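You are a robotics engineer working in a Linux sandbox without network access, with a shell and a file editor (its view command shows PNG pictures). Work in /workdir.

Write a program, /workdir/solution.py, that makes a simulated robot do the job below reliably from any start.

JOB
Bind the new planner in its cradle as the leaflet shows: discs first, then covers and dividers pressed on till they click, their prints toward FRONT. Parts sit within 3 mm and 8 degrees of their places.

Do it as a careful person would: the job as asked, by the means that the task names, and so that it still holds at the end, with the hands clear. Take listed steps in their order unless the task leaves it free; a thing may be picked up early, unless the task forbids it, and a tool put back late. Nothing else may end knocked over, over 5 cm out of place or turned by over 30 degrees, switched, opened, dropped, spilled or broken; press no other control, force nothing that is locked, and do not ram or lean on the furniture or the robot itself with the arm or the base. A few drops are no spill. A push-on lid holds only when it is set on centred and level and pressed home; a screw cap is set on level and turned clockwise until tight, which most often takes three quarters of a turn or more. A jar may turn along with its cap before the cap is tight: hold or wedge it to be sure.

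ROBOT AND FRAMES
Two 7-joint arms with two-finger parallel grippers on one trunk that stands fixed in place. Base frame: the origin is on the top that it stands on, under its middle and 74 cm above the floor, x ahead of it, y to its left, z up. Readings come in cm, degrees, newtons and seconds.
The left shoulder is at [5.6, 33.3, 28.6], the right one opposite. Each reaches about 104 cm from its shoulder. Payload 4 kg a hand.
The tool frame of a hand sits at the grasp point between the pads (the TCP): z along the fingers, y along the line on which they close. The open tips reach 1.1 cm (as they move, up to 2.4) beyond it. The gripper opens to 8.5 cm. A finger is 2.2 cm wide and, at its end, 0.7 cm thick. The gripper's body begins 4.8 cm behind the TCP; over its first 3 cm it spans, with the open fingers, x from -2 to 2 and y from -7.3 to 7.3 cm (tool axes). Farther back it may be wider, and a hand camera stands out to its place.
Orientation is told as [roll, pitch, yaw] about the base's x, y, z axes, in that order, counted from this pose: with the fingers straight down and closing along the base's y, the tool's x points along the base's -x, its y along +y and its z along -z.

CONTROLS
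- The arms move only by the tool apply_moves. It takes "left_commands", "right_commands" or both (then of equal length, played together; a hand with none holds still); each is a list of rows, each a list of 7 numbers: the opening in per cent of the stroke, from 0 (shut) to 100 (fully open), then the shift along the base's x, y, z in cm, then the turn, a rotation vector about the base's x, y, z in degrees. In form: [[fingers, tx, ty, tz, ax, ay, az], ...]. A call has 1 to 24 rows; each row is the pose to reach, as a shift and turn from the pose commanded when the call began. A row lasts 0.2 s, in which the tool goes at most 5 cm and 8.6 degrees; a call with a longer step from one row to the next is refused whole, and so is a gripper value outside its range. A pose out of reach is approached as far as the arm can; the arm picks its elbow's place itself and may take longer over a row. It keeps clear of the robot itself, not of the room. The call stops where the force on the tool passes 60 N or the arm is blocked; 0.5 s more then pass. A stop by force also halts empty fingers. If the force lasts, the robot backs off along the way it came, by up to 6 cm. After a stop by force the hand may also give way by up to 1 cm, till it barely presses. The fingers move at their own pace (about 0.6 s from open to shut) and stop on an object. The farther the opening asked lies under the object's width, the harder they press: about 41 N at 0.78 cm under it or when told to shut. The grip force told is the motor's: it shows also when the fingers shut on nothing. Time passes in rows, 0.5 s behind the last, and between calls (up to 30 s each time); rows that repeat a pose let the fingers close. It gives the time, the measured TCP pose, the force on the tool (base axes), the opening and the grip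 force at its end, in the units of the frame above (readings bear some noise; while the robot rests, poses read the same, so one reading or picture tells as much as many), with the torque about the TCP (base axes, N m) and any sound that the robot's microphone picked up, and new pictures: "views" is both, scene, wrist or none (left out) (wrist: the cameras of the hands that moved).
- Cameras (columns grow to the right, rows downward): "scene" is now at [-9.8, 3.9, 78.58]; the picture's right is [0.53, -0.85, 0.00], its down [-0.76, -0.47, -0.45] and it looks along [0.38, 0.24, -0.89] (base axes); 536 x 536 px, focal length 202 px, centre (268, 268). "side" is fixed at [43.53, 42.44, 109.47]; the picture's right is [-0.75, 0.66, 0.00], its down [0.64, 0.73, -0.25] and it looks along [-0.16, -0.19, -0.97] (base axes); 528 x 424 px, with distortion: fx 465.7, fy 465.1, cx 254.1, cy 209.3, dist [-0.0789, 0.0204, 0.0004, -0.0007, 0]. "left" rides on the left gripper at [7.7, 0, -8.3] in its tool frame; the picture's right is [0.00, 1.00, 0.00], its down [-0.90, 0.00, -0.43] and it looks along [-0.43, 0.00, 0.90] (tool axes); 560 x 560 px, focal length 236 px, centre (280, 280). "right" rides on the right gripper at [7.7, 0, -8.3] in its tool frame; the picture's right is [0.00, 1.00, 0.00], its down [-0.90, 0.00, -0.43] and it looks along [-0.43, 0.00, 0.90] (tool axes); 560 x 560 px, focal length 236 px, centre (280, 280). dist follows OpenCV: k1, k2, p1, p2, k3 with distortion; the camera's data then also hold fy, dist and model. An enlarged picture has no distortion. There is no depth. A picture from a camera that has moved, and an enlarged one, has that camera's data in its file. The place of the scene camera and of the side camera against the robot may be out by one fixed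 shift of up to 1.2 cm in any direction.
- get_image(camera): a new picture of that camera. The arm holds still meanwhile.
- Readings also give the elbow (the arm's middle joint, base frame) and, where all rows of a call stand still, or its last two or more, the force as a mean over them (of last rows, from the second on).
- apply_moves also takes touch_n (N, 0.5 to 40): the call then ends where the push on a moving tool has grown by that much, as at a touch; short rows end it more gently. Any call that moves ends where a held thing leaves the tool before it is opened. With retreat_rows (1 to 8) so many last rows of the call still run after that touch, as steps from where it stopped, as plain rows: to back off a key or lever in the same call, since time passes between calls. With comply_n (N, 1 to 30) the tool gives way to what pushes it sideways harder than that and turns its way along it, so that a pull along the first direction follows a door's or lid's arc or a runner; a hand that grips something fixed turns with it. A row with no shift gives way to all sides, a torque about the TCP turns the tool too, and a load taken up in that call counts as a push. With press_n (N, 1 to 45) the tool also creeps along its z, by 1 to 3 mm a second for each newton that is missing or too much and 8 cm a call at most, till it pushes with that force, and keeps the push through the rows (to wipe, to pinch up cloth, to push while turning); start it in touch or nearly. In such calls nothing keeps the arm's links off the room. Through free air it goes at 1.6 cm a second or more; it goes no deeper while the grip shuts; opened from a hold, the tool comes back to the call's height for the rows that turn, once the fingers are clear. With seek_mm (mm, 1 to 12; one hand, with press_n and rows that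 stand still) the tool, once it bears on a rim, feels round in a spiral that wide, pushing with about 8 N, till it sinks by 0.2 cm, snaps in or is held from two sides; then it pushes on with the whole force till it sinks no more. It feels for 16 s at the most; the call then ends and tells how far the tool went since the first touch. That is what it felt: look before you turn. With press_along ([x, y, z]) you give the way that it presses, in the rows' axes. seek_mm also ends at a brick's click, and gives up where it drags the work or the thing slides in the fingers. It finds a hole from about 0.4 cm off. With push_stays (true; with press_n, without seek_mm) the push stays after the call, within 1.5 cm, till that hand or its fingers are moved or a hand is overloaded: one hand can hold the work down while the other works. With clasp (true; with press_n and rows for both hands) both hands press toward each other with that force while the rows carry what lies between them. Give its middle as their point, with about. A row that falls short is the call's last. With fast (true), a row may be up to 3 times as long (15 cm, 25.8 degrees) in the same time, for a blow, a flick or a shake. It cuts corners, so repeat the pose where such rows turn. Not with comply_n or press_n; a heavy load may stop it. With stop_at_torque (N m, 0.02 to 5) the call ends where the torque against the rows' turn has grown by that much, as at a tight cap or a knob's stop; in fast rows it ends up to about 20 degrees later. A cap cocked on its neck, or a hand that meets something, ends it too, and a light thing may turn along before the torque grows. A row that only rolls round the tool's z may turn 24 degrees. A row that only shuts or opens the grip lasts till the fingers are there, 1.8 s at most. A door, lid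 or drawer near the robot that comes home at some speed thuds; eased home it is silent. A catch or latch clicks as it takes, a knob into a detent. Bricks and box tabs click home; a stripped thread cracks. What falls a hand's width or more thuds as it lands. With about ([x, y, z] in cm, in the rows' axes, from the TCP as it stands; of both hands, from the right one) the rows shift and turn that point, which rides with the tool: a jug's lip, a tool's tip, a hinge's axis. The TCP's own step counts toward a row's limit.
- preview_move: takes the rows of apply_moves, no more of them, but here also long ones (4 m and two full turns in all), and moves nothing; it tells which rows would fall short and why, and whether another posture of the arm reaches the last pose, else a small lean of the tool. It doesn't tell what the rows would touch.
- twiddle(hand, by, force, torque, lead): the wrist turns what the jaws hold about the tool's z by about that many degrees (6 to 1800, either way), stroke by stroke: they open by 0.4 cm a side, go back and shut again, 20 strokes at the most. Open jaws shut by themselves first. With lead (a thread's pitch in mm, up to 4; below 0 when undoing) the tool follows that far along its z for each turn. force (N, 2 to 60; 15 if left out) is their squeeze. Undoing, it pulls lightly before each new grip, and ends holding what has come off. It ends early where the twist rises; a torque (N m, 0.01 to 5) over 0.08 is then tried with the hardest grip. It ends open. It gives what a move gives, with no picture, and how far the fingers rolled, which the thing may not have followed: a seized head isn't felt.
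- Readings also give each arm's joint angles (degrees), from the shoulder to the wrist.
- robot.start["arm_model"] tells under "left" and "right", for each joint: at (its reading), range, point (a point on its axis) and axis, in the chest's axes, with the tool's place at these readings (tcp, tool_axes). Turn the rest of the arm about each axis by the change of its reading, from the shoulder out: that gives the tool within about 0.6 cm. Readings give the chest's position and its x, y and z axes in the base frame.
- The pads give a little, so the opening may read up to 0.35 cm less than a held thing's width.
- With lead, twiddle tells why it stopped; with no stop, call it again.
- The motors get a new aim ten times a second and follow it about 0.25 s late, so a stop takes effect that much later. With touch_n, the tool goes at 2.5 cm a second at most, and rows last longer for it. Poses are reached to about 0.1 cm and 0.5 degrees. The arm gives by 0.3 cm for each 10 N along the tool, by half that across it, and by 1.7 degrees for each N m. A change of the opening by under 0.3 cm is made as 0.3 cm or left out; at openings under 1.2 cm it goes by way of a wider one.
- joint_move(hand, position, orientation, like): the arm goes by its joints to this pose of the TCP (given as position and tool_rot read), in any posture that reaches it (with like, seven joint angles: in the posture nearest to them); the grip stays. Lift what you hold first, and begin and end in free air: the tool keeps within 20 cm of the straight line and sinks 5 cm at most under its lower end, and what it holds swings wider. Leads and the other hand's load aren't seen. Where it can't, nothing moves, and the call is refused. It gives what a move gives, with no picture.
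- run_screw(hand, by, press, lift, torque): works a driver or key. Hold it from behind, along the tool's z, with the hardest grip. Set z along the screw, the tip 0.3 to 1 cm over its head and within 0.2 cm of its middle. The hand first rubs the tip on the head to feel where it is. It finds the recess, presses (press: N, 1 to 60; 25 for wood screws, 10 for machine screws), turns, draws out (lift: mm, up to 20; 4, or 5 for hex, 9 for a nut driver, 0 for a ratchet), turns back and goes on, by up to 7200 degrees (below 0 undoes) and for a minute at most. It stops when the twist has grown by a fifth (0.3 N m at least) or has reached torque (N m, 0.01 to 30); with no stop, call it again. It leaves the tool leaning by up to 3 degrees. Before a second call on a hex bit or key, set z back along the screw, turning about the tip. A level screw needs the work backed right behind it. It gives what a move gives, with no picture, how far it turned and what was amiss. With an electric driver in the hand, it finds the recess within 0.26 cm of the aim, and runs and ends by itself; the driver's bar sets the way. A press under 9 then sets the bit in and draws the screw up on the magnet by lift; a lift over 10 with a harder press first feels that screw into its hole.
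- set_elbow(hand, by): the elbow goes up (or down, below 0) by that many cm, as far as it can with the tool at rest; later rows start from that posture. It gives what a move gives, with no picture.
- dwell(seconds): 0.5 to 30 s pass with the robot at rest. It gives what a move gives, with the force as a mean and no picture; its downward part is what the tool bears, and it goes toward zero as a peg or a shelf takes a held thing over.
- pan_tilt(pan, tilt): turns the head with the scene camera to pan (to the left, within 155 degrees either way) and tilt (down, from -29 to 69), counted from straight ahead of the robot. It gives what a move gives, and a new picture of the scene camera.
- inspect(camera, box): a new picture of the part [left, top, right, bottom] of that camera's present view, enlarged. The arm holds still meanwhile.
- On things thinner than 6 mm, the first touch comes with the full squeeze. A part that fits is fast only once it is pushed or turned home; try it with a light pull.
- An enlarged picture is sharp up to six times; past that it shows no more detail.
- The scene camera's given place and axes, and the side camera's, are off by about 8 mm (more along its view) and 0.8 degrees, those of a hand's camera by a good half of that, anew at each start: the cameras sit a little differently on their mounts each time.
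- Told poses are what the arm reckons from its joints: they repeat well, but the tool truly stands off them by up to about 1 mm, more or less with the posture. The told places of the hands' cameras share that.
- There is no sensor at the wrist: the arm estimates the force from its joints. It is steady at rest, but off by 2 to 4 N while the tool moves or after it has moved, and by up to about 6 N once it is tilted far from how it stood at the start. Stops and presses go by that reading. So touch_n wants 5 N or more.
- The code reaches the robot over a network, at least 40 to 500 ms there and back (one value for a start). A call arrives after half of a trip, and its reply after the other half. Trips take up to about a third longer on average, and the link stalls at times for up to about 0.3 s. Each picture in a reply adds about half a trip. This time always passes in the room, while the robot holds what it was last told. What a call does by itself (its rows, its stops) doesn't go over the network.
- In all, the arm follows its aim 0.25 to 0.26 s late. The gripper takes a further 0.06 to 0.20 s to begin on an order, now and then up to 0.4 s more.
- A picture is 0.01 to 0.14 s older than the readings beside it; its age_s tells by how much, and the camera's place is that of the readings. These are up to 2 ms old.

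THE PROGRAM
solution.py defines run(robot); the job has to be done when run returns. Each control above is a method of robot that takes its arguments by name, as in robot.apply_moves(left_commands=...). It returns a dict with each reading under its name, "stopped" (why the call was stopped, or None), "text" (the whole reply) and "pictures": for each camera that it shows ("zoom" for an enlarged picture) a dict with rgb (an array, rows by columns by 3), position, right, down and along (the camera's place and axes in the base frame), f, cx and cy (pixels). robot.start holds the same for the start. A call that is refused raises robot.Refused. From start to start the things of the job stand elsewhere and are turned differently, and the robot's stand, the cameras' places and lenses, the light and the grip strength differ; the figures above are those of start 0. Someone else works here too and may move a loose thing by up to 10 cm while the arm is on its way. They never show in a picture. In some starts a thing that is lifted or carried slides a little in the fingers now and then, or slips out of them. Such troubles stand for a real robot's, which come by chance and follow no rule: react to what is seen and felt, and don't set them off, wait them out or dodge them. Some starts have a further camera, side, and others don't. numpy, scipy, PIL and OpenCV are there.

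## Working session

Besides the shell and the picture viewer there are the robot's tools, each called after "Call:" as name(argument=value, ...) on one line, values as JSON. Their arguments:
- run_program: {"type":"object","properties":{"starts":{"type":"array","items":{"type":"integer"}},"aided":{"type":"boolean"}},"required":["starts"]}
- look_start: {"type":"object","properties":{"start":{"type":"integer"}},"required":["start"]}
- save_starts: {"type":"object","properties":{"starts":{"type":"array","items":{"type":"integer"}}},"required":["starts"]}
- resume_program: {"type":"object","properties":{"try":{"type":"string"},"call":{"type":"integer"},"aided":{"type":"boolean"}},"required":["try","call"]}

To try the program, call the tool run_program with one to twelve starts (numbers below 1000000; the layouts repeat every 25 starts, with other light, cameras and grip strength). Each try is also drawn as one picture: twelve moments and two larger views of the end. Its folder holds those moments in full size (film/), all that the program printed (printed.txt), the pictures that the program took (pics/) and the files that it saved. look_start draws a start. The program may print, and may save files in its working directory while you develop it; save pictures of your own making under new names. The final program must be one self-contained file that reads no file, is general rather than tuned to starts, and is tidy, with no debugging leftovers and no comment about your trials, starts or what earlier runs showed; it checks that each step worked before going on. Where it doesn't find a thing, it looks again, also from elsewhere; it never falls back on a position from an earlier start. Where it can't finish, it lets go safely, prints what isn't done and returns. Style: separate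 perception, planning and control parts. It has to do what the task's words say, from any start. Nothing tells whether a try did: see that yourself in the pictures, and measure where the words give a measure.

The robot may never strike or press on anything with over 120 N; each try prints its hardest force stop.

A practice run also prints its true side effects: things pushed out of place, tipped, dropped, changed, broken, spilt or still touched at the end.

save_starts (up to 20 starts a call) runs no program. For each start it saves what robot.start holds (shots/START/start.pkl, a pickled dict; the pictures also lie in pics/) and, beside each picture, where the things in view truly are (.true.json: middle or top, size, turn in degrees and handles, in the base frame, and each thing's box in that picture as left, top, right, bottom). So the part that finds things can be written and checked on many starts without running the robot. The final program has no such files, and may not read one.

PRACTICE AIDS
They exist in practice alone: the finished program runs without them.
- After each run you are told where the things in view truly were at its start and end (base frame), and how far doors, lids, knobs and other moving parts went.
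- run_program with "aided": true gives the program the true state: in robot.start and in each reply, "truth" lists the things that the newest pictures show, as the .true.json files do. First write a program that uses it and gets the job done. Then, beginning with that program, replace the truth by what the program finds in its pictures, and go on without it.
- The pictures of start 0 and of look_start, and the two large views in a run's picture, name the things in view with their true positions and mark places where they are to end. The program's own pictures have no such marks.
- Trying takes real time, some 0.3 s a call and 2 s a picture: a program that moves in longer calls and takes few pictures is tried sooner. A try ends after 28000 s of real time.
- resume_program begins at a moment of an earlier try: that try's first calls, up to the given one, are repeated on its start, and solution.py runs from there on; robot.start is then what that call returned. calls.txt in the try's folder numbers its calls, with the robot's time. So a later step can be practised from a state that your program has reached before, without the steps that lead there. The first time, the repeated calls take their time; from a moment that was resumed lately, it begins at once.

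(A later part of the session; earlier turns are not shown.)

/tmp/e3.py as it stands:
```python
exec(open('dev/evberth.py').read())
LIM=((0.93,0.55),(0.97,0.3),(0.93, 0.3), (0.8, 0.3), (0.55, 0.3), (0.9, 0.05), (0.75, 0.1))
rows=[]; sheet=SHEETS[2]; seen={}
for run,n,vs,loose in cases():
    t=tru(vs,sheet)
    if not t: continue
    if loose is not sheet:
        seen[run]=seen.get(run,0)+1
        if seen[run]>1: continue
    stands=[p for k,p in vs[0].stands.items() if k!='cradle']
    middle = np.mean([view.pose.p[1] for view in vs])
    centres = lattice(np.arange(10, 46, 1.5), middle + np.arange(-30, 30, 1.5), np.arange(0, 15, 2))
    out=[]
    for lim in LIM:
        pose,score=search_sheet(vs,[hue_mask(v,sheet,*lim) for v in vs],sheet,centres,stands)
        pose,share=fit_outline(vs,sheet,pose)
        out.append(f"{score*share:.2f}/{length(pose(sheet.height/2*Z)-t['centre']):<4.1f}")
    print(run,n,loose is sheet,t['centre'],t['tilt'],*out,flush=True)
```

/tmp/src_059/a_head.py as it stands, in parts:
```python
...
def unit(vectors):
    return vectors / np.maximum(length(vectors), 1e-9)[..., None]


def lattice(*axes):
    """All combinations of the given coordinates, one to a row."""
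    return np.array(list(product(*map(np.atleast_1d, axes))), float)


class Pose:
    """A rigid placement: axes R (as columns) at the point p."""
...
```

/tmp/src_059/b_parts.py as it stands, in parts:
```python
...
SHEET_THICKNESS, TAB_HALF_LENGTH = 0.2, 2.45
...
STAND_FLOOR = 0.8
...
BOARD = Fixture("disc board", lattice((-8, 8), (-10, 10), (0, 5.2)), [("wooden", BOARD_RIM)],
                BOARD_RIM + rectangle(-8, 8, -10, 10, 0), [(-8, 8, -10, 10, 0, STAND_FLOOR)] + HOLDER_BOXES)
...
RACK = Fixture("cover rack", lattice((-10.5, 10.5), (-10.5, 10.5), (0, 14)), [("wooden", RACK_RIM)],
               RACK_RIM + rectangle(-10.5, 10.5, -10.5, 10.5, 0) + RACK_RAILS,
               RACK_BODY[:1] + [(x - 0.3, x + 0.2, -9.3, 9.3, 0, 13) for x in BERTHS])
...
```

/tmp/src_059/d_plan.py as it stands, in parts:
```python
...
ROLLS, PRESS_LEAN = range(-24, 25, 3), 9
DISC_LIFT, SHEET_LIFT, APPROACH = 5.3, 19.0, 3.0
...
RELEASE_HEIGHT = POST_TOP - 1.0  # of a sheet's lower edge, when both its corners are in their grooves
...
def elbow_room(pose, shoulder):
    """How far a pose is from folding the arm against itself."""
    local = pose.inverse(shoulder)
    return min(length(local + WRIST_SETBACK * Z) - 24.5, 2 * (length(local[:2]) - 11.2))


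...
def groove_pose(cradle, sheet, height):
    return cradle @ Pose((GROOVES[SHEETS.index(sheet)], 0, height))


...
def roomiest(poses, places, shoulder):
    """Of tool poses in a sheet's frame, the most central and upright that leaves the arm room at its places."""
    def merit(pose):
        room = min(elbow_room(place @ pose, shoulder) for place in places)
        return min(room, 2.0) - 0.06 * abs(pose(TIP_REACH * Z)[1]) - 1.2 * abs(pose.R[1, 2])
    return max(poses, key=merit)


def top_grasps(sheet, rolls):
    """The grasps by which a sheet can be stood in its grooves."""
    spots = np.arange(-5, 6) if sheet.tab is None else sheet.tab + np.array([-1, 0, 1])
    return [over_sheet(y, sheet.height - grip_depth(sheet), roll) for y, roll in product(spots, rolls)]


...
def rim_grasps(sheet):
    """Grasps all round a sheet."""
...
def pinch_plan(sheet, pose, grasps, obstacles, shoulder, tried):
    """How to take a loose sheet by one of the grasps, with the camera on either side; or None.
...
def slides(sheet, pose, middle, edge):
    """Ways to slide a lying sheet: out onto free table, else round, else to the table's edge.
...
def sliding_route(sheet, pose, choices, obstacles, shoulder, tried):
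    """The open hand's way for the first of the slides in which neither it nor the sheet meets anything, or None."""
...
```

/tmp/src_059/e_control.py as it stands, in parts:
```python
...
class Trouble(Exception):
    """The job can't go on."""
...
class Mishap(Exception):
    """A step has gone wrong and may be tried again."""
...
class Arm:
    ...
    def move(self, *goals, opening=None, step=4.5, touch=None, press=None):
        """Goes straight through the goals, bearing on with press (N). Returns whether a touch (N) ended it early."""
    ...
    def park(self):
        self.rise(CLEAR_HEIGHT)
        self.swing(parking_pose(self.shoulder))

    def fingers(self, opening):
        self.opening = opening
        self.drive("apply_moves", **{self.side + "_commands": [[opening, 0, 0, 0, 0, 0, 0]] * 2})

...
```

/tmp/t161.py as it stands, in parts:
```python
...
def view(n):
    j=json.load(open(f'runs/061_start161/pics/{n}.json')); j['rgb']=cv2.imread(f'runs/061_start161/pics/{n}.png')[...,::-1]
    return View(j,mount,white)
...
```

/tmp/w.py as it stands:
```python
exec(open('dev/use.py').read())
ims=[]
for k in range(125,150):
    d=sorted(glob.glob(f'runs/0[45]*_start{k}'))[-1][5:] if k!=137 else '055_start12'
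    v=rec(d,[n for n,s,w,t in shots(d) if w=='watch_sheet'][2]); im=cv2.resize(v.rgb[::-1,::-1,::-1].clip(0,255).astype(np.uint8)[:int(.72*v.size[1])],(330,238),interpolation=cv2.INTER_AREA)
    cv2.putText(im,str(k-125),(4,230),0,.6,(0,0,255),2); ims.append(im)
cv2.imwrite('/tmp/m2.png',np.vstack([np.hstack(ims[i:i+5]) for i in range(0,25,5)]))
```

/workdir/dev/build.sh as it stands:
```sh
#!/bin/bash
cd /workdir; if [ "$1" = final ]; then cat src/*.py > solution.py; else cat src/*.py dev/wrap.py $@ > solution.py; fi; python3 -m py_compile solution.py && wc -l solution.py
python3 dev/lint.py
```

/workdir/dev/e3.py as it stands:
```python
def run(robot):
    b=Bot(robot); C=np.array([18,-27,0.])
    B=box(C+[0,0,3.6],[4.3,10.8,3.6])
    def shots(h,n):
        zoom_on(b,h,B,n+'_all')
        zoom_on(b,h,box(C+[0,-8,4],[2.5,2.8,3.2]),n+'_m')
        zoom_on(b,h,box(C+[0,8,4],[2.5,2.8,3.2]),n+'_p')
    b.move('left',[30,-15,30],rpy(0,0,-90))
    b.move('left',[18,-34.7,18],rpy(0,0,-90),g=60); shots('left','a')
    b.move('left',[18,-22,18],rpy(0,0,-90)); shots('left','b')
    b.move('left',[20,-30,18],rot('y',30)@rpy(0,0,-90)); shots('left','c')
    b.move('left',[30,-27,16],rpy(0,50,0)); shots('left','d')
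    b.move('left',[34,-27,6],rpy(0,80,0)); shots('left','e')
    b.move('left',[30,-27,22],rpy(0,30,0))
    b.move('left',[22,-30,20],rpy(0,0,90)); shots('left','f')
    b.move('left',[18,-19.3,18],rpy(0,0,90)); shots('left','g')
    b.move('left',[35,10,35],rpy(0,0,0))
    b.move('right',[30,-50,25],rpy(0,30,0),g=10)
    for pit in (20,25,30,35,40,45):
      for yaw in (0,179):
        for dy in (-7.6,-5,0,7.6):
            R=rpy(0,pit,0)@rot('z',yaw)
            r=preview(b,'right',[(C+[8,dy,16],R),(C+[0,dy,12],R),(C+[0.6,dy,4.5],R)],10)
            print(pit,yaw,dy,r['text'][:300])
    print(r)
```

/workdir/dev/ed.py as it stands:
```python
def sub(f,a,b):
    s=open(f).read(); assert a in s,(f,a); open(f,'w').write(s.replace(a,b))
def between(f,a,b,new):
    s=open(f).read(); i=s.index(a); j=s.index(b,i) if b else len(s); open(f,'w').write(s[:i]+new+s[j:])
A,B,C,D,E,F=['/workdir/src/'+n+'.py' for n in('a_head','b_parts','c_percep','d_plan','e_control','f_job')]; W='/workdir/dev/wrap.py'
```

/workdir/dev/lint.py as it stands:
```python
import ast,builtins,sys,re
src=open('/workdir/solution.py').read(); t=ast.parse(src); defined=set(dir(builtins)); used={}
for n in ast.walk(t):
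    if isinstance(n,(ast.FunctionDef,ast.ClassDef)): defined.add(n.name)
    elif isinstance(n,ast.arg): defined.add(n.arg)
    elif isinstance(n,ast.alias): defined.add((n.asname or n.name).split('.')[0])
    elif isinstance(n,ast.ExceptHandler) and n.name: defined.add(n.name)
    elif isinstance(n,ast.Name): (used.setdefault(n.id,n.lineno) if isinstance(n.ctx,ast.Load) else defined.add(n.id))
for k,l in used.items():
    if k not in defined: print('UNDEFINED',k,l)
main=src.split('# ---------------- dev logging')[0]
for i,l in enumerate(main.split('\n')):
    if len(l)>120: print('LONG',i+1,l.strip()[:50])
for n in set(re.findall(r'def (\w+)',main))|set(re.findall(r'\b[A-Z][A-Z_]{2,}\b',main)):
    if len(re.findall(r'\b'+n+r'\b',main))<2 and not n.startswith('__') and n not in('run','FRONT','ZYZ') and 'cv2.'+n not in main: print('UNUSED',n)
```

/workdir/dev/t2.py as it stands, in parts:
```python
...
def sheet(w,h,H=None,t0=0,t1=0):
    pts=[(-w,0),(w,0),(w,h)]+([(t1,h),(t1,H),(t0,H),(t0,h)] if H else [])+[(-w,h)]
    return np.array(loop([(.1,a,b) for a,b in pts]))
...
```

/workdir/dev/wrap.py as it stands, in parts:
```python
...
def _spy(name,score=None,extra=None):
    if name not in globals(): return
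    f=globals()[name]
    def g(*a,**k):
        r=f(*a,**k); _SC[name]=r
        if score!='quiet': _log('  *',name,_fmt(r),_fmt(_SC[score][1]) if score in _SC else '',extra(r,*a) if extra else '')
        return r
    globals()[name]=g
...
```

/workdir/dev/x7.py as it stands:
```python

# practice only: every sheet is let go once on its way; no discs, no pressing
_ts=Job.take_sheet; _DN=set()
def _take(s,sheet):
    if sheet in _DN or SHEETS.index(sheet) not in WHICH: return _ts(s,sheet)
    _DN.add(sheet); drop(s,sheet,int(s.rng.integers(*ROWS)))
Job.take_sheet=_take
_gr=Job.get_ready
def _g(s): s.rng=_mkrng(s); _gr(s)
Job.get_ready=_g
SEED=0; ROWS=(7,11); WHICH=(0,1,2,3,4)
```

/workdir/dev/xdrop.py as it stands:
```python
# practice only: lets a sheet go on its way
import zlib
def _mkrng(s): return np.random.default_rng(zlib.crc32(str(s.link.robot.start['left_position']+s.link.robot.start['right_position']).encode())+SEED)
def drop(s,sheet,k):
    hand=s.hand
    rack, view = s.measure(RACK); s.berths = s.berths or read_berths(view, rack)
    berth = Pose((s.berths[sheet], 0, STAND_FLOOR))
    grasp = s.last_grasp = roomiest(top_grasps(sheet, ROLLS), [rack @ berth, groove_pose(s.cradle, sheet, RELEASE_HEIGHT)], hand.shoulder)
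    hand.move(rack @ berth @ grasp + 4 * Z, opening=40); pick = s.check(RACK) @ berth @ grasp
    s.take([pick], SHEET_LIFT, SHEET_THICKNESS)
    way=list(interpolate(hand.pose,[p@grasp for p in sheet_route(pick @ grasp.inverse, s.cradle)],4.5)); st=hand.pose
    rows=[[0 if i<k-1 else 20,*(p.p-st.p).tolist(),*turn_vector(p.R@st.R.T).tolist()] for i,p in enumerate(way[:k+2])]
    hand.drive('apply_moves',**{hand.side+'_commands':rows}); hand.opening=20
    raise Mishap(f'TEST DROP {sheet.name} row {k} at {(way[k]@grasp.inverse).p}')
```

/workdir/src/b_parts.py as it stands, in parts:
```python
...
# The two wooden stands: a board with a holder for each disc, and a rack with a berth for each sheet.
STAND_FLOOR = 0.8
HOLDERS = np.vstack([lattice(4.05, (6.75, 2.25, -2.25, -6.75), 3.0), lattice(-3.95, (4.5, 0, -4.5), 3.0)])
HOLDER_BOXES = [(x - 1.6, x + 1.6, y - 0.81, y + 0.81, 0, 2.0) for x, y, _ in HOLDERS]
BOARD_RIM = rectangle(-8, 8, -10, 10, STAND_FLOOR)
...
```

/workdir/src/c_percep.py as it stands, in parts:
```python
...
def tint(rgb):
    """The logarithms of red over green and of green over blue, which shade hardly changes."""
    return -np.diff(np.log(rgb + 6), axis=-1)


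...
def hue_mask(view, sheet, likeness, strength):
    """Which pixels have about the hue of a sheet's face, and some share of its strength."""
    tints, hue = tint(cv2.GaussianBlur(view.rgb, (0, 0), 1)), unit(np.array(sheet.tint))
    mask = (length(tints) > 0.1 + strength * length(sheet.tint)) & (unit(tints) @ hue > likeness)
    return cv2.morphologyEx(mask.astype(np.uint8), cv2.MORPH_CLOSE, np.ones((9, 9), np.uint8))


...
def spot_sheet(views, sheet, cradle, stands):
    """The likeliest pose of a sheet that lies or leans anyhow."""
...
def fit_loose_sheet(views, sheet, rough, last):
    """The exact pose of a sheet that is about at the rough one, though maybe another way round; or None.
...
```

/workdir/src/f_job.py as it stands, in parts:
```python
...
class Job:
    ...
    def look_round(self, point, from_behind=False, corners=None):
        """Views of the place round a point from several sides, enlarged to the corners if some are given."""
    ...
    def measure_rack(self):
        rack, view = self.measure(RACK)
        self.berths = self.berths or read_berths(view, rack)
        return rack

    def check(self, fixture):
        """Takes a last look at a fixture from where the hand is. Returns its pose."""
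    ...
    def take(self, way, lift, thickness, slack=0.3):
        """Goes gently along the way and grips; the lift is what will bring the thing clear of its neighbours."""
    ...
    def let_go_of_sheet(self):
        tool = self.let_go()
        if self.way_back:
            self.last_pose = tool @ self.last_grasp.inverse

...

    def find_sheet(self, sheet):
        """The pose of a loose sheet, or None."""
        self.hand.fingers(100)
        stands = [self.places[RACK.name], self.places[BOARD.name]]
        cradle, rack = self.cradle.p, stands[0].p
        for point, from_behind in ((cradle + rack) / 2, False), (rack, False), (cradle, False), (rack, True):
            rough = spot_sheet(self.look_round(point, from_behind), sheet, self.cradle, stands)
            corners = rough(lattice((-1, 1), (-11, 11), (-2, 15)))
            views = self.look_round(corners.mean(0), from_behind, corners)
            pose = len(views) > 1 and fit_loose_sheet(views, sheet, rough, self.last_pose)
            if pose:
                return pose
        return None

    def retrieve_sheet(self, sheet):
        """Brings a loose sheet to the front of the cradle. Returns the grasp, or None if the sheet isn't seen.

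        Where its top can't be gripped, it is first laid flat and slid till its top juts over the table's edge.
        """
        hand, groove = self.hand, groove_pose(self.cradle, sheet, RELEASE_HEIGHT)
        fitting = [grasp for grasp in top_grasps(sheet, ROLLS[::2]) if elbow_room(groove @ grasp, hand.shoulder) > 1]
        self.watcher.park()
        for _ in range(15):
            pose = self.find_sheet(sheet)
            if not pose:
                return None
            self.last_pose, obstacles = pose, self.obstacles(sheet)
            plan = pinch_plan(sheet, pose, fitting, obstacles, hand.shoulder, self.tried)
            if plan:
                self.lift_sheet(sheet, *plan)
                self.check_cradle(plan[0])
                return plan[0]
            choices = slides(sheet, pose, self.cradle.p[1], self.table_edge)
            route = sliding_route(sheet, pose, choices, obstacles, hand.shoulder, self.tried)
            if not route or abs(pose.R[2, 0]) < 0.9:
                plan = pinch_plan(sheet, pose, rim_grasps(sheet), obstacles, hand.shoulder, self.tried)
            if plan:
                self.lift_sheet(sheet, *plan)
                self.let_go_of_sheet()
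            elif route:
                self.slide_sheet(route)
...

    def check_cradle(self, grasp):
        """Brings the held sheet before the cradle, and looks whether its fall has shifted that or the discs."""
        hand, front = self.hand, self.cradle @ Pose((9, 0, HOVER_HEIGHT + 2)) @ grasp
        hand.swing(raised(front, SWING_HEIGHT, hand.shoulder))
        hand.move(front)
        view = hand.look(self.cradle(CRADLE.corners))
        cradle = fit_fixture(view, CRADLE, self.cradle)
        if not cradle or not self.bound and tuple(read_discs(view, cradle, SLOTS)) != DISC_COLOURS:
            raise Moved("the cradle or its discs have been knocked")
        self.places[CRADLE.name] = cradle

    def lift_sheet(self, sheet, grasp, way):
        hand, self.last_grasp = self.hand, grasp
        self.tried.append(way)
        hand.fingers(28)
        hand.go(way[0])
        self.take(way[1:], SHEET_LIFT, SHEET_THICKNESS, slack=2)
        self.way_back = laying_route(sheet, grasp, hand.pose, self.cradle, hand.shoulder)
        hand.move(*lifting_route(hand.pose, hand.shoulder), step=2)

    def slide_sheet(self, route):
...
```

```bash
cd /workdir && kill -- -$(cat /tmp/bash_jobs.1000/2230b5ed34b4/pid) 2>/dev/null; head -30 /tmp/bash_jobs.1000/2230b5ed34b4/stdout | cut -c1-140; sed -i 's/^LIM=.*/LIM=((0.97,0.05),(0.98,0.05),(0.98,0.15),(0.98,0.3))/' /tmp/e3.py; timeout 560 python /tmp/e3.py > /tmp/e3.out; cut -c1-120 /tmp/e3.out | sed 's/_start/_/; s/False/F/; s/True/T/'
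```

```text
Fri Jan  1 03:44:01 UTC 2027
1680 solution.py
061_161 0 True [30.7, 4.6, 7.3] 2 0.08/5.0  0.38/0.1  0.37/0.1  0.37/0.1  0.37/0.1  0.40/6.4  0.36/7.0 
030_start115 6 False [18.0, -32.0, 11.2] 0 0.06/11.6 0.45/0.1  0.44/0.1  0.44/0.1  0.45/0.1  0.57/0.1  0.55/0.1 
031_start115 7 False [18.0, -32.0, 11.2] 0 0.10/22.1 0.51/0.1  0.48/0.1  0.50/0.1  0.49/0.1  0.55/0.1  0.53/0.1 
034_start2 170 False [29.8, 3.1, 7.3] 2 0.12/8.0  0.50/0.1  0.49/0.1  0.49/0.1  0.48/0.1  0.39/6.3  0.35/6.4 
035_start2 170 False [29.8, 3.1, 7.3] 2 0.18/0.2  0.56/0.2  0.54/0.2  0.53/0.2  0.53/0.2  0.39/1.8  0.36/2.3 
036_start1 170 False [28.8, 67.6, 7.3] 2 0.05/2.1  0.27/0.1  0.28/0.1  0.27/0.1  0.16/5.1  0.32/7.5  0.29/6.9 
036_start1 485 True [25.6, 65.5, 8.0] 46 0.64/0.2  0.64/0.2  0.61/0.2  0.61/0.2  0.60/0.2  0.27/4.0  0.35/7.6 
036_start1 516 True [32.0, 35.4, 0.1] 90 0.06/1.9  0.55/0.3  0.55/0.3  0.55/0.3  0.55/0.3  0.77/0.3  0.38/29.0
036_start1 539 True [35.8, 35.4, 0.1] 90 0.03/12.2 0.53/0.3  0.53/0.3  0.50/0.3  0.50/0.3  0.40/30.0 0.37/30.1
036_start1 562 True [39.5, 32.6, 0.1] 90 0.03/36.8 0.46/0.2  0.45/0.2  0.45/0.2  0.45/0.2  0.40/34.0 0.36/34.1
036_start2 170 False [29.8, 3.1, 7.3] 2 0.12/7.4  0.54/0.1  0.48/0.1  0.47/0.1  0.51/0.1  0.40/3.7  0.35/3.6 
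036_start2 293 True [25.4, -7.7, 2.4] 90 0.23/0.2  0.67/0.2  0.66/0.2  0.67/0.2  0.65/0.2  0.65/0.2  0.67/0.2 
036_start2 316 True [33.9, -7.8, 2.2] 71 0.34/0.1  0.67/0.1  0.67/0.1  0.67/0.1  0.67/0.1  0.67/0.1  0.35/3.4 
036_start2 339 True [34.7, -7.7, 0.6] 86 0.08/4.6  0.52/0.1  0.51/0.1  0.51/0.1  0.51/0.1  0.64/0.1  0.31/12.4
036_start2 364 True [40.2, -27.7, 0.1] 90 0.02/8.5  0.39/0.1  0.39/0.1  0.39/0.1  0.39/0.1  0.55/0.1  0.36/33.5
036_start2 387 True [39.4, -26.3, 0.1] 90 0.03/48.8 0.41/0.2  0.40/0.2  0.40/0.2  0.41/0.2  0.34/34.0 0.37/31.8
036_start2 410 True [39.3, -26.3, 0.1] 90 0.02/16.1 0.42/0.2  0.41/0.2  0.41/0.2  0.41/0.2  0.38/31.7 0.37/31.8
036_start3 170 False [29.7, 2.5, 7.3] 0 0.11/7.6  0.51/0.1  0.51/0.1  0.50/0.1  0.48/0.1  0.40/1.8  0.36/3.0 
036_start3 529 True [25.2, -8.3, 2.8] 91 0.45/0.1  0.66/0.1  0.65/0.1  0.66/0.1  0.64/0.1  0.67/0.1  0.66/0.1 
036_start3 552 True [34.3, -8.3, 2.2] 71 0.45/0.1  0.74/0.1  0.72/0.1  0.72/0.1  0.72/0.1  0.71/0.1  0.71/0.1 
036_start3 575 True [35.0, -8.2, 0.6] 86 0.26/0.1  0.61/0.1  0.61/0.1  0.61/0.1  0.61/0.1  0.68/0.1  0.35/16.1
036_start3 600 True [40.8, -28.1, 0.1] 90 0.19/0.1  0.51/0.1  0.50/0.1  0.49/0.1  0.50/0.1  0.41/33.6 0.40/33.5
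037_start2 170 False [29.8, 3.1, 7.3] 2 0.07/5.4  0.57/0.1  0.55/0.1  0.54/0.1  0.54/0.1  0.37/2.7  0.32/4.7 
037_start2 378 True [28.4, -5.1, 7.3] 1 0.08/5.6  0.46/0.1  0.45/0.1  0.45/0.1  0.45/0.1  0.38/8.9  0.36/9.1 
038_start1 170 False [28.8, 67.6, 7.3] 2 0.08/3.1  0.29/0.1  0.28/0.1  0.15/6.2  0.18/8.4  0.30/7.6  0.28/7.5 
038_start1 299 True [25.8, 65.3, 7.9] 45 0.63/0.2  0.62/0.2  0.58/0.2  0.58/0.2  0.58/0.2  0.37/7.7  0.35/7.5 
038_start1 333 True [34.9, 70.4, 0.6] 86 0.44/0.2  0.61/0.2  0.56/0.2  0.56/0.2  0.56/0.2  0.46/0.2  0.28/8.7 
038_start1 355 True [38.0, 30.8, 0.7] 86 0.03/6.0  0.46/0.3  0.45/0.3  0.45/0.3  0.45/0.3  0.33/9.5  0.21/12.9
061_161 0 T [30.7, 4.6, 7.3] 2 0.22/5.7  0.43/0.1  0.42/0.1  0.36/0.1 
030_115 6 F [18.0, -32.0, 11.2] 0 0.56/0.1  0.49/0.1  0.51/0.1  0.43/0.1 
031_115 7 F [18.0, -32.0, 11.2] 0 0.57/0.1  0.55/0.1  0.58/0.1  0.49/0.1 
034_2 170 F [29.8, 3.1, 7.3] 2 0.32/6.8  0.28/6.4  0.50/0.1  0.52/0.2 
035_2 170 F [29.8, 3.1, 7.3] 2 0.55/0.2  0.54/0.2  0.58/0.2  0.57/0.2 
036_1 170 F [28.8, 67.6, 7.3] 2 0.34/0.2  0.15/4.1  0.28/0.3  0.23/0.3 
036_1 485 T [25.6, 65.5, 8.0] 46 0.54/0.2  0.61/0.2  0.65/0.2  0.68/0.2 
036_1 516 T [32.0, 35.4, 0.1] 90 0.77/0.3  0.77/0.3  0.71/0.3  0.55/0.3 
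036_1 539 T [35.8, 35.4, 0.1] 90 0.76/0.3  0.76/0.3  0.70/0.3  0.53/0.3 
036_1 562 T [39.5, 32.6, 0.1] 90 0.73/0.2  0.75/0.2  0.69/0.2  0.46/0.2 
036_2 170 F [29.8, 3.1, 7.3] 2 0.53/0.1  0.53/0.1  0.53/0.1  0.54/0.1 
036_2 293 T [25.4, -7.7, 2.4] 90 0.71/0.2  0.74/0.2  0.75/0.2  0.68/0.2 
036_2 316 T [33.9, -7.8, 2.2] 71 0.76/0.1  0.78/0.1  0.77/0.1  0.69/0.1 
036_2 339 T [34.7, -7.7, 0.6] 86 0.73/0.1  0.71/0.1  0.71/0.1  0.53/0.1 
036_2 364 T [40.2, -27.7, 0.1] 90 0.64/0.1  0.64/0.1  0.56/0.1  0.40/0.1 
036_2 387 T [39.4, -26.3, 0.1] 90 0.67/0.2  0.66/0.2  0.59/0.2  0.42/0.2 
036_2 410 T [39.3, -26.3, 0.1] 90 0.67/0.2  0.68/0.2  0.60/0.2  0.43/0.2 
036_3 170 F [29.7, 2.5, 7.3] 0 0.51/0.1  0.53/0.1  0.56/0.1  0.51/0.1 
036_3 529 T [25.2, -8.3, 2.8] 91 0.69/0.1  0.70/0.1  0.69/0.1  0.68/0.1 
036_3 552 T [34.3, -8.3, 2.2] 71 0.79/0.1  0.79/0.1  0.79/0.1  0.75/0.1 
036_3 575 T [35.0, -8.2, 0.6] 86 0.81/0.1  0.80/0.1  0.76/0.1  0.63/0.1 
036_3 600 T [40.8, -28.1, 0.1] 90 0.74/0.1  0.73/0.1  0.63/0.1  0.51/0.1 
037_2 170 F [29.8, 3.1, 7.3] 2 0.50/0.1  0.54/0.1  0.56/0.1  0.57/0.1 
037_2 378 T [28.4, -5.1, 7.3] 1 0.65/0.1  0.65/0.1  0.61/0.1  0.46/0.1 
038_1 170 F [28.8, 67.6, 7.3] 2 0.17/5.8  0.33/0.1  0.32/0.1  0.13/5.1 
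038_1 299 T [25.8, 65.3, 7.9] 45 0.51/0.2  0.58/0.2  0.63/0.2  0.65/0.2 
038_1 333 T [34.9, 70.4, 0.6] 86 0.62/0.2  0.66/0.2  0.67/0.2  0.64/0.2 
038_1 355 T [38.0, 30.8, 0.7] 86 0.61/0.3  0.64/0.3  0.57/0.3  0.46/0.3 
038_1 379 T [35.7, 32.7, 0.7] 86 0.60/0.2  0.60/0.2  0.56/0.2  0.44/0.2 
038_1 402 T [36.3, 32.9, 0.6] 86 0.61/0.2  0.61/0.2  0.56/0.3  0.44/0.2 
038_1 434 T [31.5, 34.3, 3.1] 78 0.68/0.2  0.71/0.2  0.72/0.2  0.55/0.2 
038_1 473 T [22.6, 34.3, 9.0] 26 0.55/0.2  0.59/0.2  0.59/0.2  0.57/0.2 
038_1 508 T [25.0, 34.6, 7.3] 3 0.44/0.2  0.41/0.2  0.39/0.2  0.36/0.2 
038_1 556 T [34.4, 33.9, 2.4] 110 0.80/0.2  0.81/0.2  0.84/0.2  0.76/0.2 
038_1 579 T [36.6, 35.5, 2.1] 108 0.78/0.2  0.81/0.2  0.83/0.2  0.76/0.2 
038_1 602 T [36.7, 35.5, 2.1] 108 0.77/0.2  0.79/0.2  0.82/0.2  0.75/0.2 
038_3 170 F [29.9, 2.5, 7.3] 2 0.50/0.2  0.51/0.2  0.53/0.2  0.47/0.2 
038_3 353 T [29.1, -1.9, 3.2] 94 0.66/0.1  0.68/0.1  0.72/0.1  0.77/0.1 
038_3 378 T [34.2, -20.4, 0.1] 90 0.83/0.0  0.84/0.0  0.76/0.0  0.59/0.0 
038_3 402 T [36.4, -27.3, 0.1] 90 0.80/0.1  0.79/0.1  0.74/0.1  0.60/0.0 
038_3 425 T [39.5, -27.2, 0.1] 90 0.78/0.1  0.76/0.1  0.72/0.1  0.58/0.1 
038_3 448 T [39.5, -27.2, 0.1] 90 0.77/0.0  0.77/0.0  0.70/0.0  0.60/0.0 
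038_3 480 T [31.9, -27.8, 0.1] 90 0.77/0.1  0.78/0.1  0.72/0.1  0.61/0.1 
038_3 503 T [36.8, -26.7, 0.1] 90 0.72/0.1  0.71/0.1  0.63/0.1  0.52/0.1 
038_3 526 T [36.8, -27.9, 0.1] 90 0.78/0.1  0.77/0.1  0.71/0.1  0.61/0.1 
038_3 549 T [39.5, -27.9, 0.1] 90 0.72/0.0  0.72/0.0  0.68/0.0  0.57/0.0 
038_3 581 T [29.9, -27.1, 0.1] 90 0.83/0.1  0.83/0.1  0.78/0.1  0.66/0.1 
038_6 170 F [30.4, 0.7, 7.3] 3 0.22/7.6  0.21/7.5  0.17/7.9  0.31/0.2 
038_9 170 F [29.9, 62.9, 7.3] 0 0.52/0.1  0.51/0.1  0.52/0.1  0.51/0.1 
039_6 6 F [30.4, 0.7, 7.3] 3 0.24/6.7  0.23/6.6  0.39/0.2  0.34/0.2 
040_6 6 F [30.4, 0.7, 7.3] 3 0.40/0.1  0.22/6.6  0.20/8.4  0.34/0.1 
044_125 317 F [18.0, 23.0, 11.1] 0 0.12/33.4 0.12/32.2 0.07/38.9 0.08/6.8 
044_126 170 F [28.8, 67.6, 7.3] 2 0.22/6.5  0.33/0.2  0.31/0.2  0.15/4.9 
046_140 224 T [30.5, 0.4, 7.3] 2 0.25/6.2  0.42/0.1  0.46/0.0  0.41/0.0 
051_1 170 F [29.2, 67.9, 7.3] 3 0.16/0.5  0.17/0.5  0.12/0.9  0.07/3.9 
051_2 170 F [29.8, 3.1, 7.3] 2 0.29/6.5  0.49/0.1  0.55/0.1  0.49/0.1 
051_3 170 F [29.7, 2.5, 7.3] 0 0.54/0.2  0.52/0.2  0.55/0.2  0.54/0.1 
051_3 318 T [25.4, -8.0, 2.5] 91 0.65/0.1  0.68/0.1  0.72/0.1  0.74/0.1 
051_3 350 T [32.8, -28.4, 0.1] 90 0.79/0.1  0.80/0.1  0.74/0.1  0.60/0.1 
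051_3 374 T [36.5, -26.7, 0.1] 90 0.87/0.1  0.86/0.1  0.78/0.1  0.65/0.1 
051_3 397 T [39.7, -26.4, 0.1] 90 0.80/0.1  0.79/0.1  0.72/0.1  0.62/0.1 
051_9 170 F [29.7, 62.9, 7.3] 2 0.55/0.1  0.53/0.1  0.54/0.1  0.54/0.1 
051_9 365 T [40.4, 61.5, 0.3] 95 0.83/0.1  0.85/0.1  0.80/0.1  0.66/0.1 
051_9 397 T [33.0, 30.8, 0.1] 90 0.81/0.2  0.80/0.2  0.70/0.2  0.44/0.2 
051_9 432 T [37.0, 32.2, 0.1] 90 0.79/0.1  0.77/0.1  0.66/0.1  0.40/0.1 
051_9 455 T [39.5, 32.1, 0.1] 90 0.77/0.1  0.77/0.1  0.66/0.1  0.38/0.1 
056_1 170 F [28.8, 67.6, 7.3] 2 0.36/0.1  0.31/0.1  0.16/4.2  0.25/0.1 
056_1 344 T [26.3, 64.3, 8.0] 45 0.50/0.2  0.56/0.2  0.62/0.2  0.65/0.2 
056_1 375 T [34.2, 35.5, 0.1] 90 0.75/0.2  0.75/0.2  0.69/0.2  0.54/0.2 
056_1 398 T [39.5, 35.6, 0.1] 90 0.78/0.2  0.79/0.2  0.73/0.2  0.49/0.2 
056_2 170 F [29.8, 3.1, 7.3] 2 0.29/6.5  0.55/0.2  0.54/0.1  0.56/0.2 
057_2 199 F [29.8, 3.1, 7.3] 2 0.31/6.8  0.51/0.1  0.54/0.2  0.52/0.2 
057_9 199 F [29.7, 62.9, 7.3] 2 0.53/0.2  0.55/0.2  0.56/0.2  0.53/0.2 
058_2 199 F [29.8, 3.1, 7.3] 2 0.29/6.6  0.56/0.2  0.56/0.2  0.52/0.2 
058_9 199 F [29.7, 62.9, 7.3] 2 0.53/0.1  0.54/0.1  0.55/0.1  0.51/0.1 
059_2 199 F [29.8, 3.1, 7.3] 2 0.51/0.1  0.49/0.1  0.49/0.1  0.49/0.1 
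059_9 199 F [29.7, 62.9, 7.3] 2 0.53/0.1  0.54/0.1  0.53/0.1  0.52/0.1 
060_10 220 F [29.9, -1.8, 7.3] 2 0.48/0.1  0.25/7.3  0.49/0.1  0.43/0.1 
060_4 174 F [30.4, 4.3, 7.3] 2 0.41/0.2  0.40/0.2  0.42/0.2  0.39/0.2 
060_4 460 T [20.7, -29.9, 5.8] 28 0.83/0.0  0.85/0.0  0.88/0.0  0.88/0.0 
060_4 491 T [34.3, -29.7, 0.1] 90 0.81/0.1  0.73/0.1  0.64/0.1  0.49/0.1 
060_4 514 T [36.7, -27.7, 0.1] 90 0.88/0.0  0.77/0.0  0.70/0.0  0.53/0.0 
060_4 537 T [39.5, -27.8, 0.1] 90 0.81/0.0  0.71/0.0  0.64/0.0  0.54/0.0 
060_5 174 F [30.8, 60.1, 7.3] 2 0.54/0.1  0.59/0.1  0.60/0.1  0.57/0.1 
```

```bash
cd /workdir && python - <<'E'
exec(open('dev/ed.py').read())
sub(C,'''    """Which pixels have about the hue of a sheet's face, and some share of its strength."""
    tints, hue = tint(cv2.GaussianBlur(view.rgb, (0, 0), 1)), unit(np.array(sheet.tint))
''','''    """Which pixels have about the hue of a sheet's face, more nearly than wood has, and some share of its strength."""
    tints, hue = tint(cv2.GaussianBlur(view.rgb, (0, 0), 1)), unit(np.array(sheet.tint))
    likeness = max(likeness, hue @ WOOD_HUE)
''')
sub(B,'''STAND_FLOOR = 0.8
''','''STAND_FLOOR = 0.8
WOOD_HUE = unit(np.array([0.43, 1.0]))  # the direction of their tint, at its yellowest
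''')
E
cat > dev/x13.py <<'E'

# practice only: every sheet is let go once while it is lifted out of its berth
import zlib
_ts=Job.take_sheet; _DN=set()
def _take(s,sheet):
    if sheet in _DN: return _ts(s,sheet)
    _DN.add(sheet)
    if not hasattr(s,'rng'): s.rng=np.random.default_rng(zlib.crc32(str(s.link.robot.start['left_position']+s.link.robot.start['right_position']).encode()))
    hand, rack = s.hand, s.measure_rack()
    berth = Pose((s.berths[sheet], 0, STAND_FLOOR))
    grasp = s.last_grasp = roomiest(top_grasps(sheet, ROLLS), [rack @ berth, groove_pose(s.cradle, sheet, RELEASE_HEIGHT)], hand.shoulder)
    hand.move(rack @ berth @ grasp + 4 * Z, opening=40); pick = s.check(RACK) @ berth @ grasp
    s.take([pick], SHEET_LIFT, SHEET_THICKNESS)
    h=s.rng.uniform(1,8)
    hand.move(pick+h*Z); hand.fingers(12)
    raise Mishap(f'TEST DROP {sheet.name} from {h:.1f}')
Job.take_sheet=_take
_spy('shows_top','best_fit')
E
dev/build.sh dev/x13.py; awk 'length>120' src/*.py
```

```text
1760 solution.py
```

Call:
run_program(starts=[161,1,6], aided=true)

```text
start 161: the program ran to its end; ended at 736 s after 464 calls; force stops 0; side effects: none; picture: runs/066_start161/film.png
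truly, at the start (base frame, cm): binding cradle middle [18.0, -27.0, 3.6], turned 90.0 degrees; gold binding disc middle [26.5, -50.0, 3.0], turned -177.0 degrees; red binding disc middle [27.2, -63.4, 3.0], turned -177.0 degrees; gold binding disc middle [18.6, -52.7, 3.0], turned -177.0 degrees; red binding disc middle [18.8, -57.2, 3.0], turned -177.0 degrees; gold binding disc middle [27.0, -59.0, 3.0], turned -177.0 degrees; red binding disc middle [26.7, -54.5, 3.0], turned -177.0 degrees; gold binding disc middle [19.1, -61.7, 3.0], turned -177.0 degrees; plain cover middle [26.9, 3.8, 7.2], turned 101.0 degrees; december divider middle [18.7, 2.2, 7.4], turned 101.0 degrees; november divider middle [30.7, 4.6, 7.3], turned 101.0 degrees; october divider middle [14.2, 1.3, 7.4], turned 101.0 degrees; floral cover middle [22.8, 3.0, 7.2], turned 101.0 degrees; disc board middle [22.8, -56.9, 1.0], turned 93.0 degrees; cover rack middle [22.6, 3.0, 1.7], turned 101.0 degrees
truly, at the end (base frame, cm): binding cradle middle [18.0, -27.0, 3.6], turned 90.0 degrees; gold binding disc middle [17.8, -34.6, 3.4], turned 0.0 degrees; red binding disc middle [18.1, -21.9, 3.4], turned 180.0 degrees; gold binding disc middle [17.8, -29.5, 3.4], turned 0.0 degrees; red binding disc middle [17.9, -27.0, 3.4], turned 0.0 degrees; gold binding disc middle [18.1, -19.4, 3.4], turned 0.0 degrees; red binding disc middle [18.1, -32.1, 3.4], turned -180.0 degrees; gold binding disc middle [18.0, -24.5, 3.4], turned -180.0 degrees; plain cover middle [16.8, -27.0, 10.7], turned 90.0 degrees; december divider middle [17.4, -27.0, 11.1], turned 90.0 degrees; november divider middle [18.0, -27.0, 11.1], turned 90.0 degrees; october divider middle [18.6, -27.0, 11.1], turned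 90.0 degrees; floral cover middle [19.2, -27.0, 10.7], turned 90.0 degrees

start 1: the program ran to its end; ended at 615 s after 397 calls; force stops 0; side effects: none; picture: runs/066_start1/film.png
truly, at the start (base frame, cm): binding cradle middle [18.0, 33.0, 3.6], turned 90.0 degrees; gold binding disc middle [24.9, 9.2, 3.0], turned -171.0 degrees; red binding disc middle [26.9, -4.2, 3.0], turned -171.0 degrees; gold binding disc middle [17.3, 5.7, 3.0], turned -171.0 degrees; red binding disc middle [18.0, 1.3, 3.0], turned -171.0 degrees; gold binding disc middle [26.2, 0.3, 3.0], turned -171.0 degrees; red binding disc middle [25.6, 4.7, 3.0], turned -171.0 degrees; gold binding disc middle [18.7, -3.1, 3.0], turned -171.0 degrees; plain cover middle [25.5, 65.7, 7.2], turned 121.0 degrees; december divider middle [18.2, 61.4, 7.4], turned 121.0 degrees; november divider middle [28.8, 67.6, 7.3], turned 121.0 degrees; october divider middle [14.3, 59.1, 7.4], turned 121.0 degrees; floral cover middle [21.9, 63.5, 7.2], turned 121.0 degrees; disc board middle [21.9, 1.9, 1.0], turned 99.0 degrees; cover rack middle [21.7, 63.4, 1.7], turned 121.0 degrees
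truly, at the end (base frame, cm): binding cradle middle [18.0, 33.0, 3.6], turned 90.0 degrees; gold binding disc middle [17.9, 25.4, 3.4], turned 0.0 degrees; red binding disc middle [18.0, 38.0, 3.4], turned -180.0 degrees; gold binding disc middle [18.0, 30.4, 3.4], turned 180.0 degrees; red binding disc middle [18.0, 33.0, 3.4], turned 180.0 degrees; gold binding disc middle [18.0, 40.6, 3.4], turned 0.0 degrees; red binding disc middle [18.0, 27.9, 3.4], turned -180.0 degrees; gold binding disc middle [18.2, 35.5, 3.4], turned -180.0 degrees; plain cover middle [16.8, 33.0, 10.7], turned 90.0 degrees; december divider middle [17.4, 33.0, 11.1], turned 90.0 degrees; november divider middle [18.0, 33.0, 11.1], turned 90.0 degrees; october divider middle [18.6, 33.0, 11.1], turned 90.0 degrees; floral cover middle [19.2, 33.0, 10.7], turned 90.0 degrees

start 6: the program ran to its end; ended at 635 s after 397 calls; force stops 0; side effects: none; picture: runs/066_start6/film.png
truly, at the start (base frame, cm): binding cradle middle [18.0, -32.0, 3.6], turned 90.0 degrees; gold binding disc middle [26.3, -56.9, 3.0], turned 179.0 degrees; red binding disc middle [26.1, -70.4, 3.0], turned 179.0 degrees; gold binding disc middle [18.3, -59.0, 3.0], turned 179.0 degrees; red binding disc middle [18.2, -63.5, 3.0], turned 179.0 degrees; gold binding disc middle [26.2, -65.9, 3.0], turned 179.0 degrees; red binding disc middle [26.2, -61.4, 3.0], turned 179.0 degrees; gold binding disc middle [18.2, -68.0, 3.0], turned 179.0 degrees; plain cover middle [26.1, 0.5, 7.2], turned 92.0 degrees; december divider middle [17.7, 0.2, 7.4], turned 92.0 degrees; november divider middle [29.9, 0.6, 7.3], turned 92.0 degrees; october divider middle [13.1, 0.0, 7.4],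 turned 92.0 degrees; floral cover middle [21.9, 0.3, 7.2], turned 92.0 degrees; disc board middle [22.1, -63.6, 1.0], turned 89.0 degrees; cover rack middle [21.7, 0.3, 1.7], turned 92.0 degrees
truly, at the end (base frame, cm): binding cradle middle [18.0, -32.0, 3.6], turned 90.0 degrees; gold binding disc middle [18.0, -39.6, 3.4], turned 0.0 degrees; red binding disc middle [18.1, -32.0, 3.4], turned -180.0 degrees; gold binding disc middle [18.0, -24.4, 3.4], turned 0.0 degrees; red binding disc middle [18.0, -26.9, 3.4], turned -180.0 degrees; gold binding disc middle [18.1, -34.5, 3.4], turned -180.0 degrees; red binding disc middle [18.0, -37.1, 3.4], turned -180.0 degrees; gold binding disc middle [18.0, -29.5, 3.4], turned -180.0 degrees; plain cover middle [16.8, -32.0, 10.7], turned 90.0 degrees; december divider middle [17.4, -32.0, 11.1], turned 90.0 degrees; november divider middle [18.0, -32.0, 11.1], turned 90.0 degrees; october divider middle [18.6, -32.0, 11.1], turned 90.0 degrees; floral cover middle [19.2, -32.0, 10.7], turned 90.0 degrees
```

```bash
cd /workdir && dev/r.sh 066; grep -h "TEST DROP\|shows_top" runs/066*/log.txt | cut -c1-60 | paste - - | cut -c1-110; for s in 150 151 153 154 159; do echo $s; awk '{print $4}' runs/061_start$s/calls.txt | sort | uniq -c | tr '\n' ' '; echo; grep -n get_image runs/061_start$s/calls.txt | cut -d: -f1 | tr '\n' ' '; echo; done
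```

```text
== 066_start1 
157 DROP pla: SNAP 
206 DROP Dec: SNAP 
255 DROP Nov: SNAP 
304 DROP Oct: SNAP 
353 DROP flo: SNAP END 615.0
== 066_start161 [118 !!Mishap it slipped out of the fingers] 159:disc[18.7, -55.5, 2.1, 1.0] 
204 DROP pla: SNAP 
253 DROP Dec: SNAP 
302 DROP Nov: [323 !!Mishap it slipped out of the fingers] SNAP 
371 DROP Oct: SNAP 
420 DROP flo: SNAP END 736.1
== 066_start6 
157 DROP pla: SNAP 
206 DROP Dec: SNAP 
255 DROP Nov: SNAP 
304 DROP Oct: SNAP 
353 DROP flo: SNAP END 635.4
  !! Mishap TEST DROP plain cover from 6.6 ['bind_sheets', '	  * shows_top True 0.98 
  !! Mishap TEST DROP December divider from 7.5 ['bind_sheet	  * shows_top True 0.93 
  !! Mishap TEST DROP November divider from 2.7 ['bind_sheet	  * shows_top True 0.95 
  !! Mishap TEST DROP October divider from 6.9 ['bind_sheets	  * shows_top True 0.96 
  !! Mishap TEST DROP floral cover from 1.7 ['bind_sheets', 	  * shows_top True 0.97 
  !! Mishap TEST DROP plain cover from 7.7 ['bind_sheets', '	  * shows_top True 0.99 
  !! Mishap TEST DROP December divider from 5.6 ['bind_sheet	  * shows_top True 0.96 
  !! Mishap TEST DROP November divider from 4.6 ['bind_sheet	  * shows_top True 0.88 
  * shows_top True 0.94 	  !! Mishap TEST DROP October divider from 2.2 ['bind_sheets
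  * shows_top True 0.95 	  !! Mishap TEST DROP floral cover from 3.2 ['bind_sheets', 
  * shows_top True 0.99 	  !! Mishap TEST DROP plain cover from 1.6 ['bind_sheets', '
  * shows_top True 0.98 	  !! Mishap TEST DROP December divider from 5.8 ['bind_sheet
  * shows_top True 0.97 	  !! Mishap TEST DROP November divider from 1.8 ['bind_sheet
  * shows_top True 0.88 	  !! Mishap TEST DROP October divider from 4.6 ['bind_sheets
  * shows_top True 0.95 	  !! Mishap TEST DROP floral cover from 6.6 ['bind_sheets', 
  * shows_top True 0.99 	
150
    203 apply_moves      11 get_image      78 inspect      20 joint_move 
1 2 5 6 17 19 21 23 30 52 173 
151
    250 apply_moves      23 get_image      99 inspect      46 joint_move 
1 2 5 6 17 19 21 23 30 147 154 217 219 221 223 240 242 244 246 264 266 268 270 
153
    219 apply_moves      11 get_image      83 inspect      21 joint_move 
1 2 5 6 17 19 21 23 30 147 154 
154
    220 apply_moves      11 get_image      83 inspect      21 joint_move 
1 2 5 6 17 19 21 23 30 148 155 
159
    193 apply_moves      11 get_image      80 inspect      20 joint_move 
1 2 5 6 17 19 21 23 30 37 155 
```

```bash
cd /workdir && cp -r src /tmp/src_066 && python - <<'E'
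exec(open('dev/ed.py').read())
between(F,'    def find_sheet(self, sheet):','    def check_cradle(','''    def find_sheet(self, sheet):
        """The pose of a loose sheet, from each place that shows it."""
        self.hand.fingers(100)
        stands = [self.places[RACK.name], self.places[BOARD.name]]
        cradle, rack = self.cradle.p, stands[0].p
        for point, from_behind in ((cradle + rack) / 2, False), (rack, False), (cradle, False), (rack, True):
            rough = spot_sheet(self.look_round(point, from_behind), sheet, self.cradle, stands)
            corners = rough(lattice((-1, 1), (-11, 11), (-2, 15)))
            views = self.look_round(corners.mean(0), from_behind, corners)
            pose = len(views) > 1 and fit_loose_sheet(views, sheet, rough, self.last_pose)
            if pose:
                yield pose

    def retrieve_sheet(self, sheet):
        """Brings a loose sheet to the front of the cradle. Returns the grasp, or None if the sheet isn't seen."""
        hand, groove = self.hand, groove_pose(self.cradle, sheet, RELEASE_HEIGHT)
        fitting = [grasp for grasp in top_grasps(sheet, ROLLS[::2]) if elbow_room(groove @ grasp, hand.shoulder) > 1]
        self.watcher.park()
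        for _ in range(15):
            pose, shifted = None, False
            for pose in self.find_sheet(sheet):
                plan = pinch_plan(sheet, pose, fitting, self.obstacles(sheet), hand.shoulder, self.tried)
                if plan:
                    self.lift_sheet(sheet, pose, *plan)
                    self.check_cradle(plan[0])
                    return plan[0]
                shifted = self.shift_sheet(sheet, pose)
                if shifted:
                    break
            if not pose:
                return None
            if not shifted:
                break
        raise Trouble(f"the {sheet.name} lies where the fingers can't take it")

    def shift_sheet(self, sheet, pose):
        """Takes a step toward a sheet's lying flat with its top over the table's edge. Returns whether there is one."""
        obstacles, shoulder = self.obstacles(sheet), self.hand.shoulder
        choices = slides(sheet, pose, self.cradle.p[1], self.table_edge)
        plan, route = None, sliding_route(sheet, pose, choices, obstacles, shoulder, self.tried)
        if not route or abs(pose.R[2, 0]) < 0.9:
            plan = pinch_plan(sheet, pose, rim_grasps(sheet), obstacles, shoulder, self.tried)
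        if plan:
            self.lift_sheet(sheet, pose, *plan)
            self.let_go_of_sheet()
        elif route:
            self.slide_sheet(route)
            self.last_pose = self.hand.pose @ route[0].inverse @ pose
        return bool(plan or route)

''')
sub(F,'''    def lift_sheet(self, sheet, grasp, way):
        hand, self.last_grasp = self.hand, grasp
''','''    def lift_sheet(self, sheet, pose, grasp, way):
        hand, self.last_grasp, self.last_pose = self.hand, grasp, pose
''')
E
echo "WHICH=(1,2)" > /tmp/w.py; dev/build.sh dev/xdrop.py dev/x7.py /tmp/w.py; awk 'length>120' src/*.py
```

```text
1772 solution.py
```

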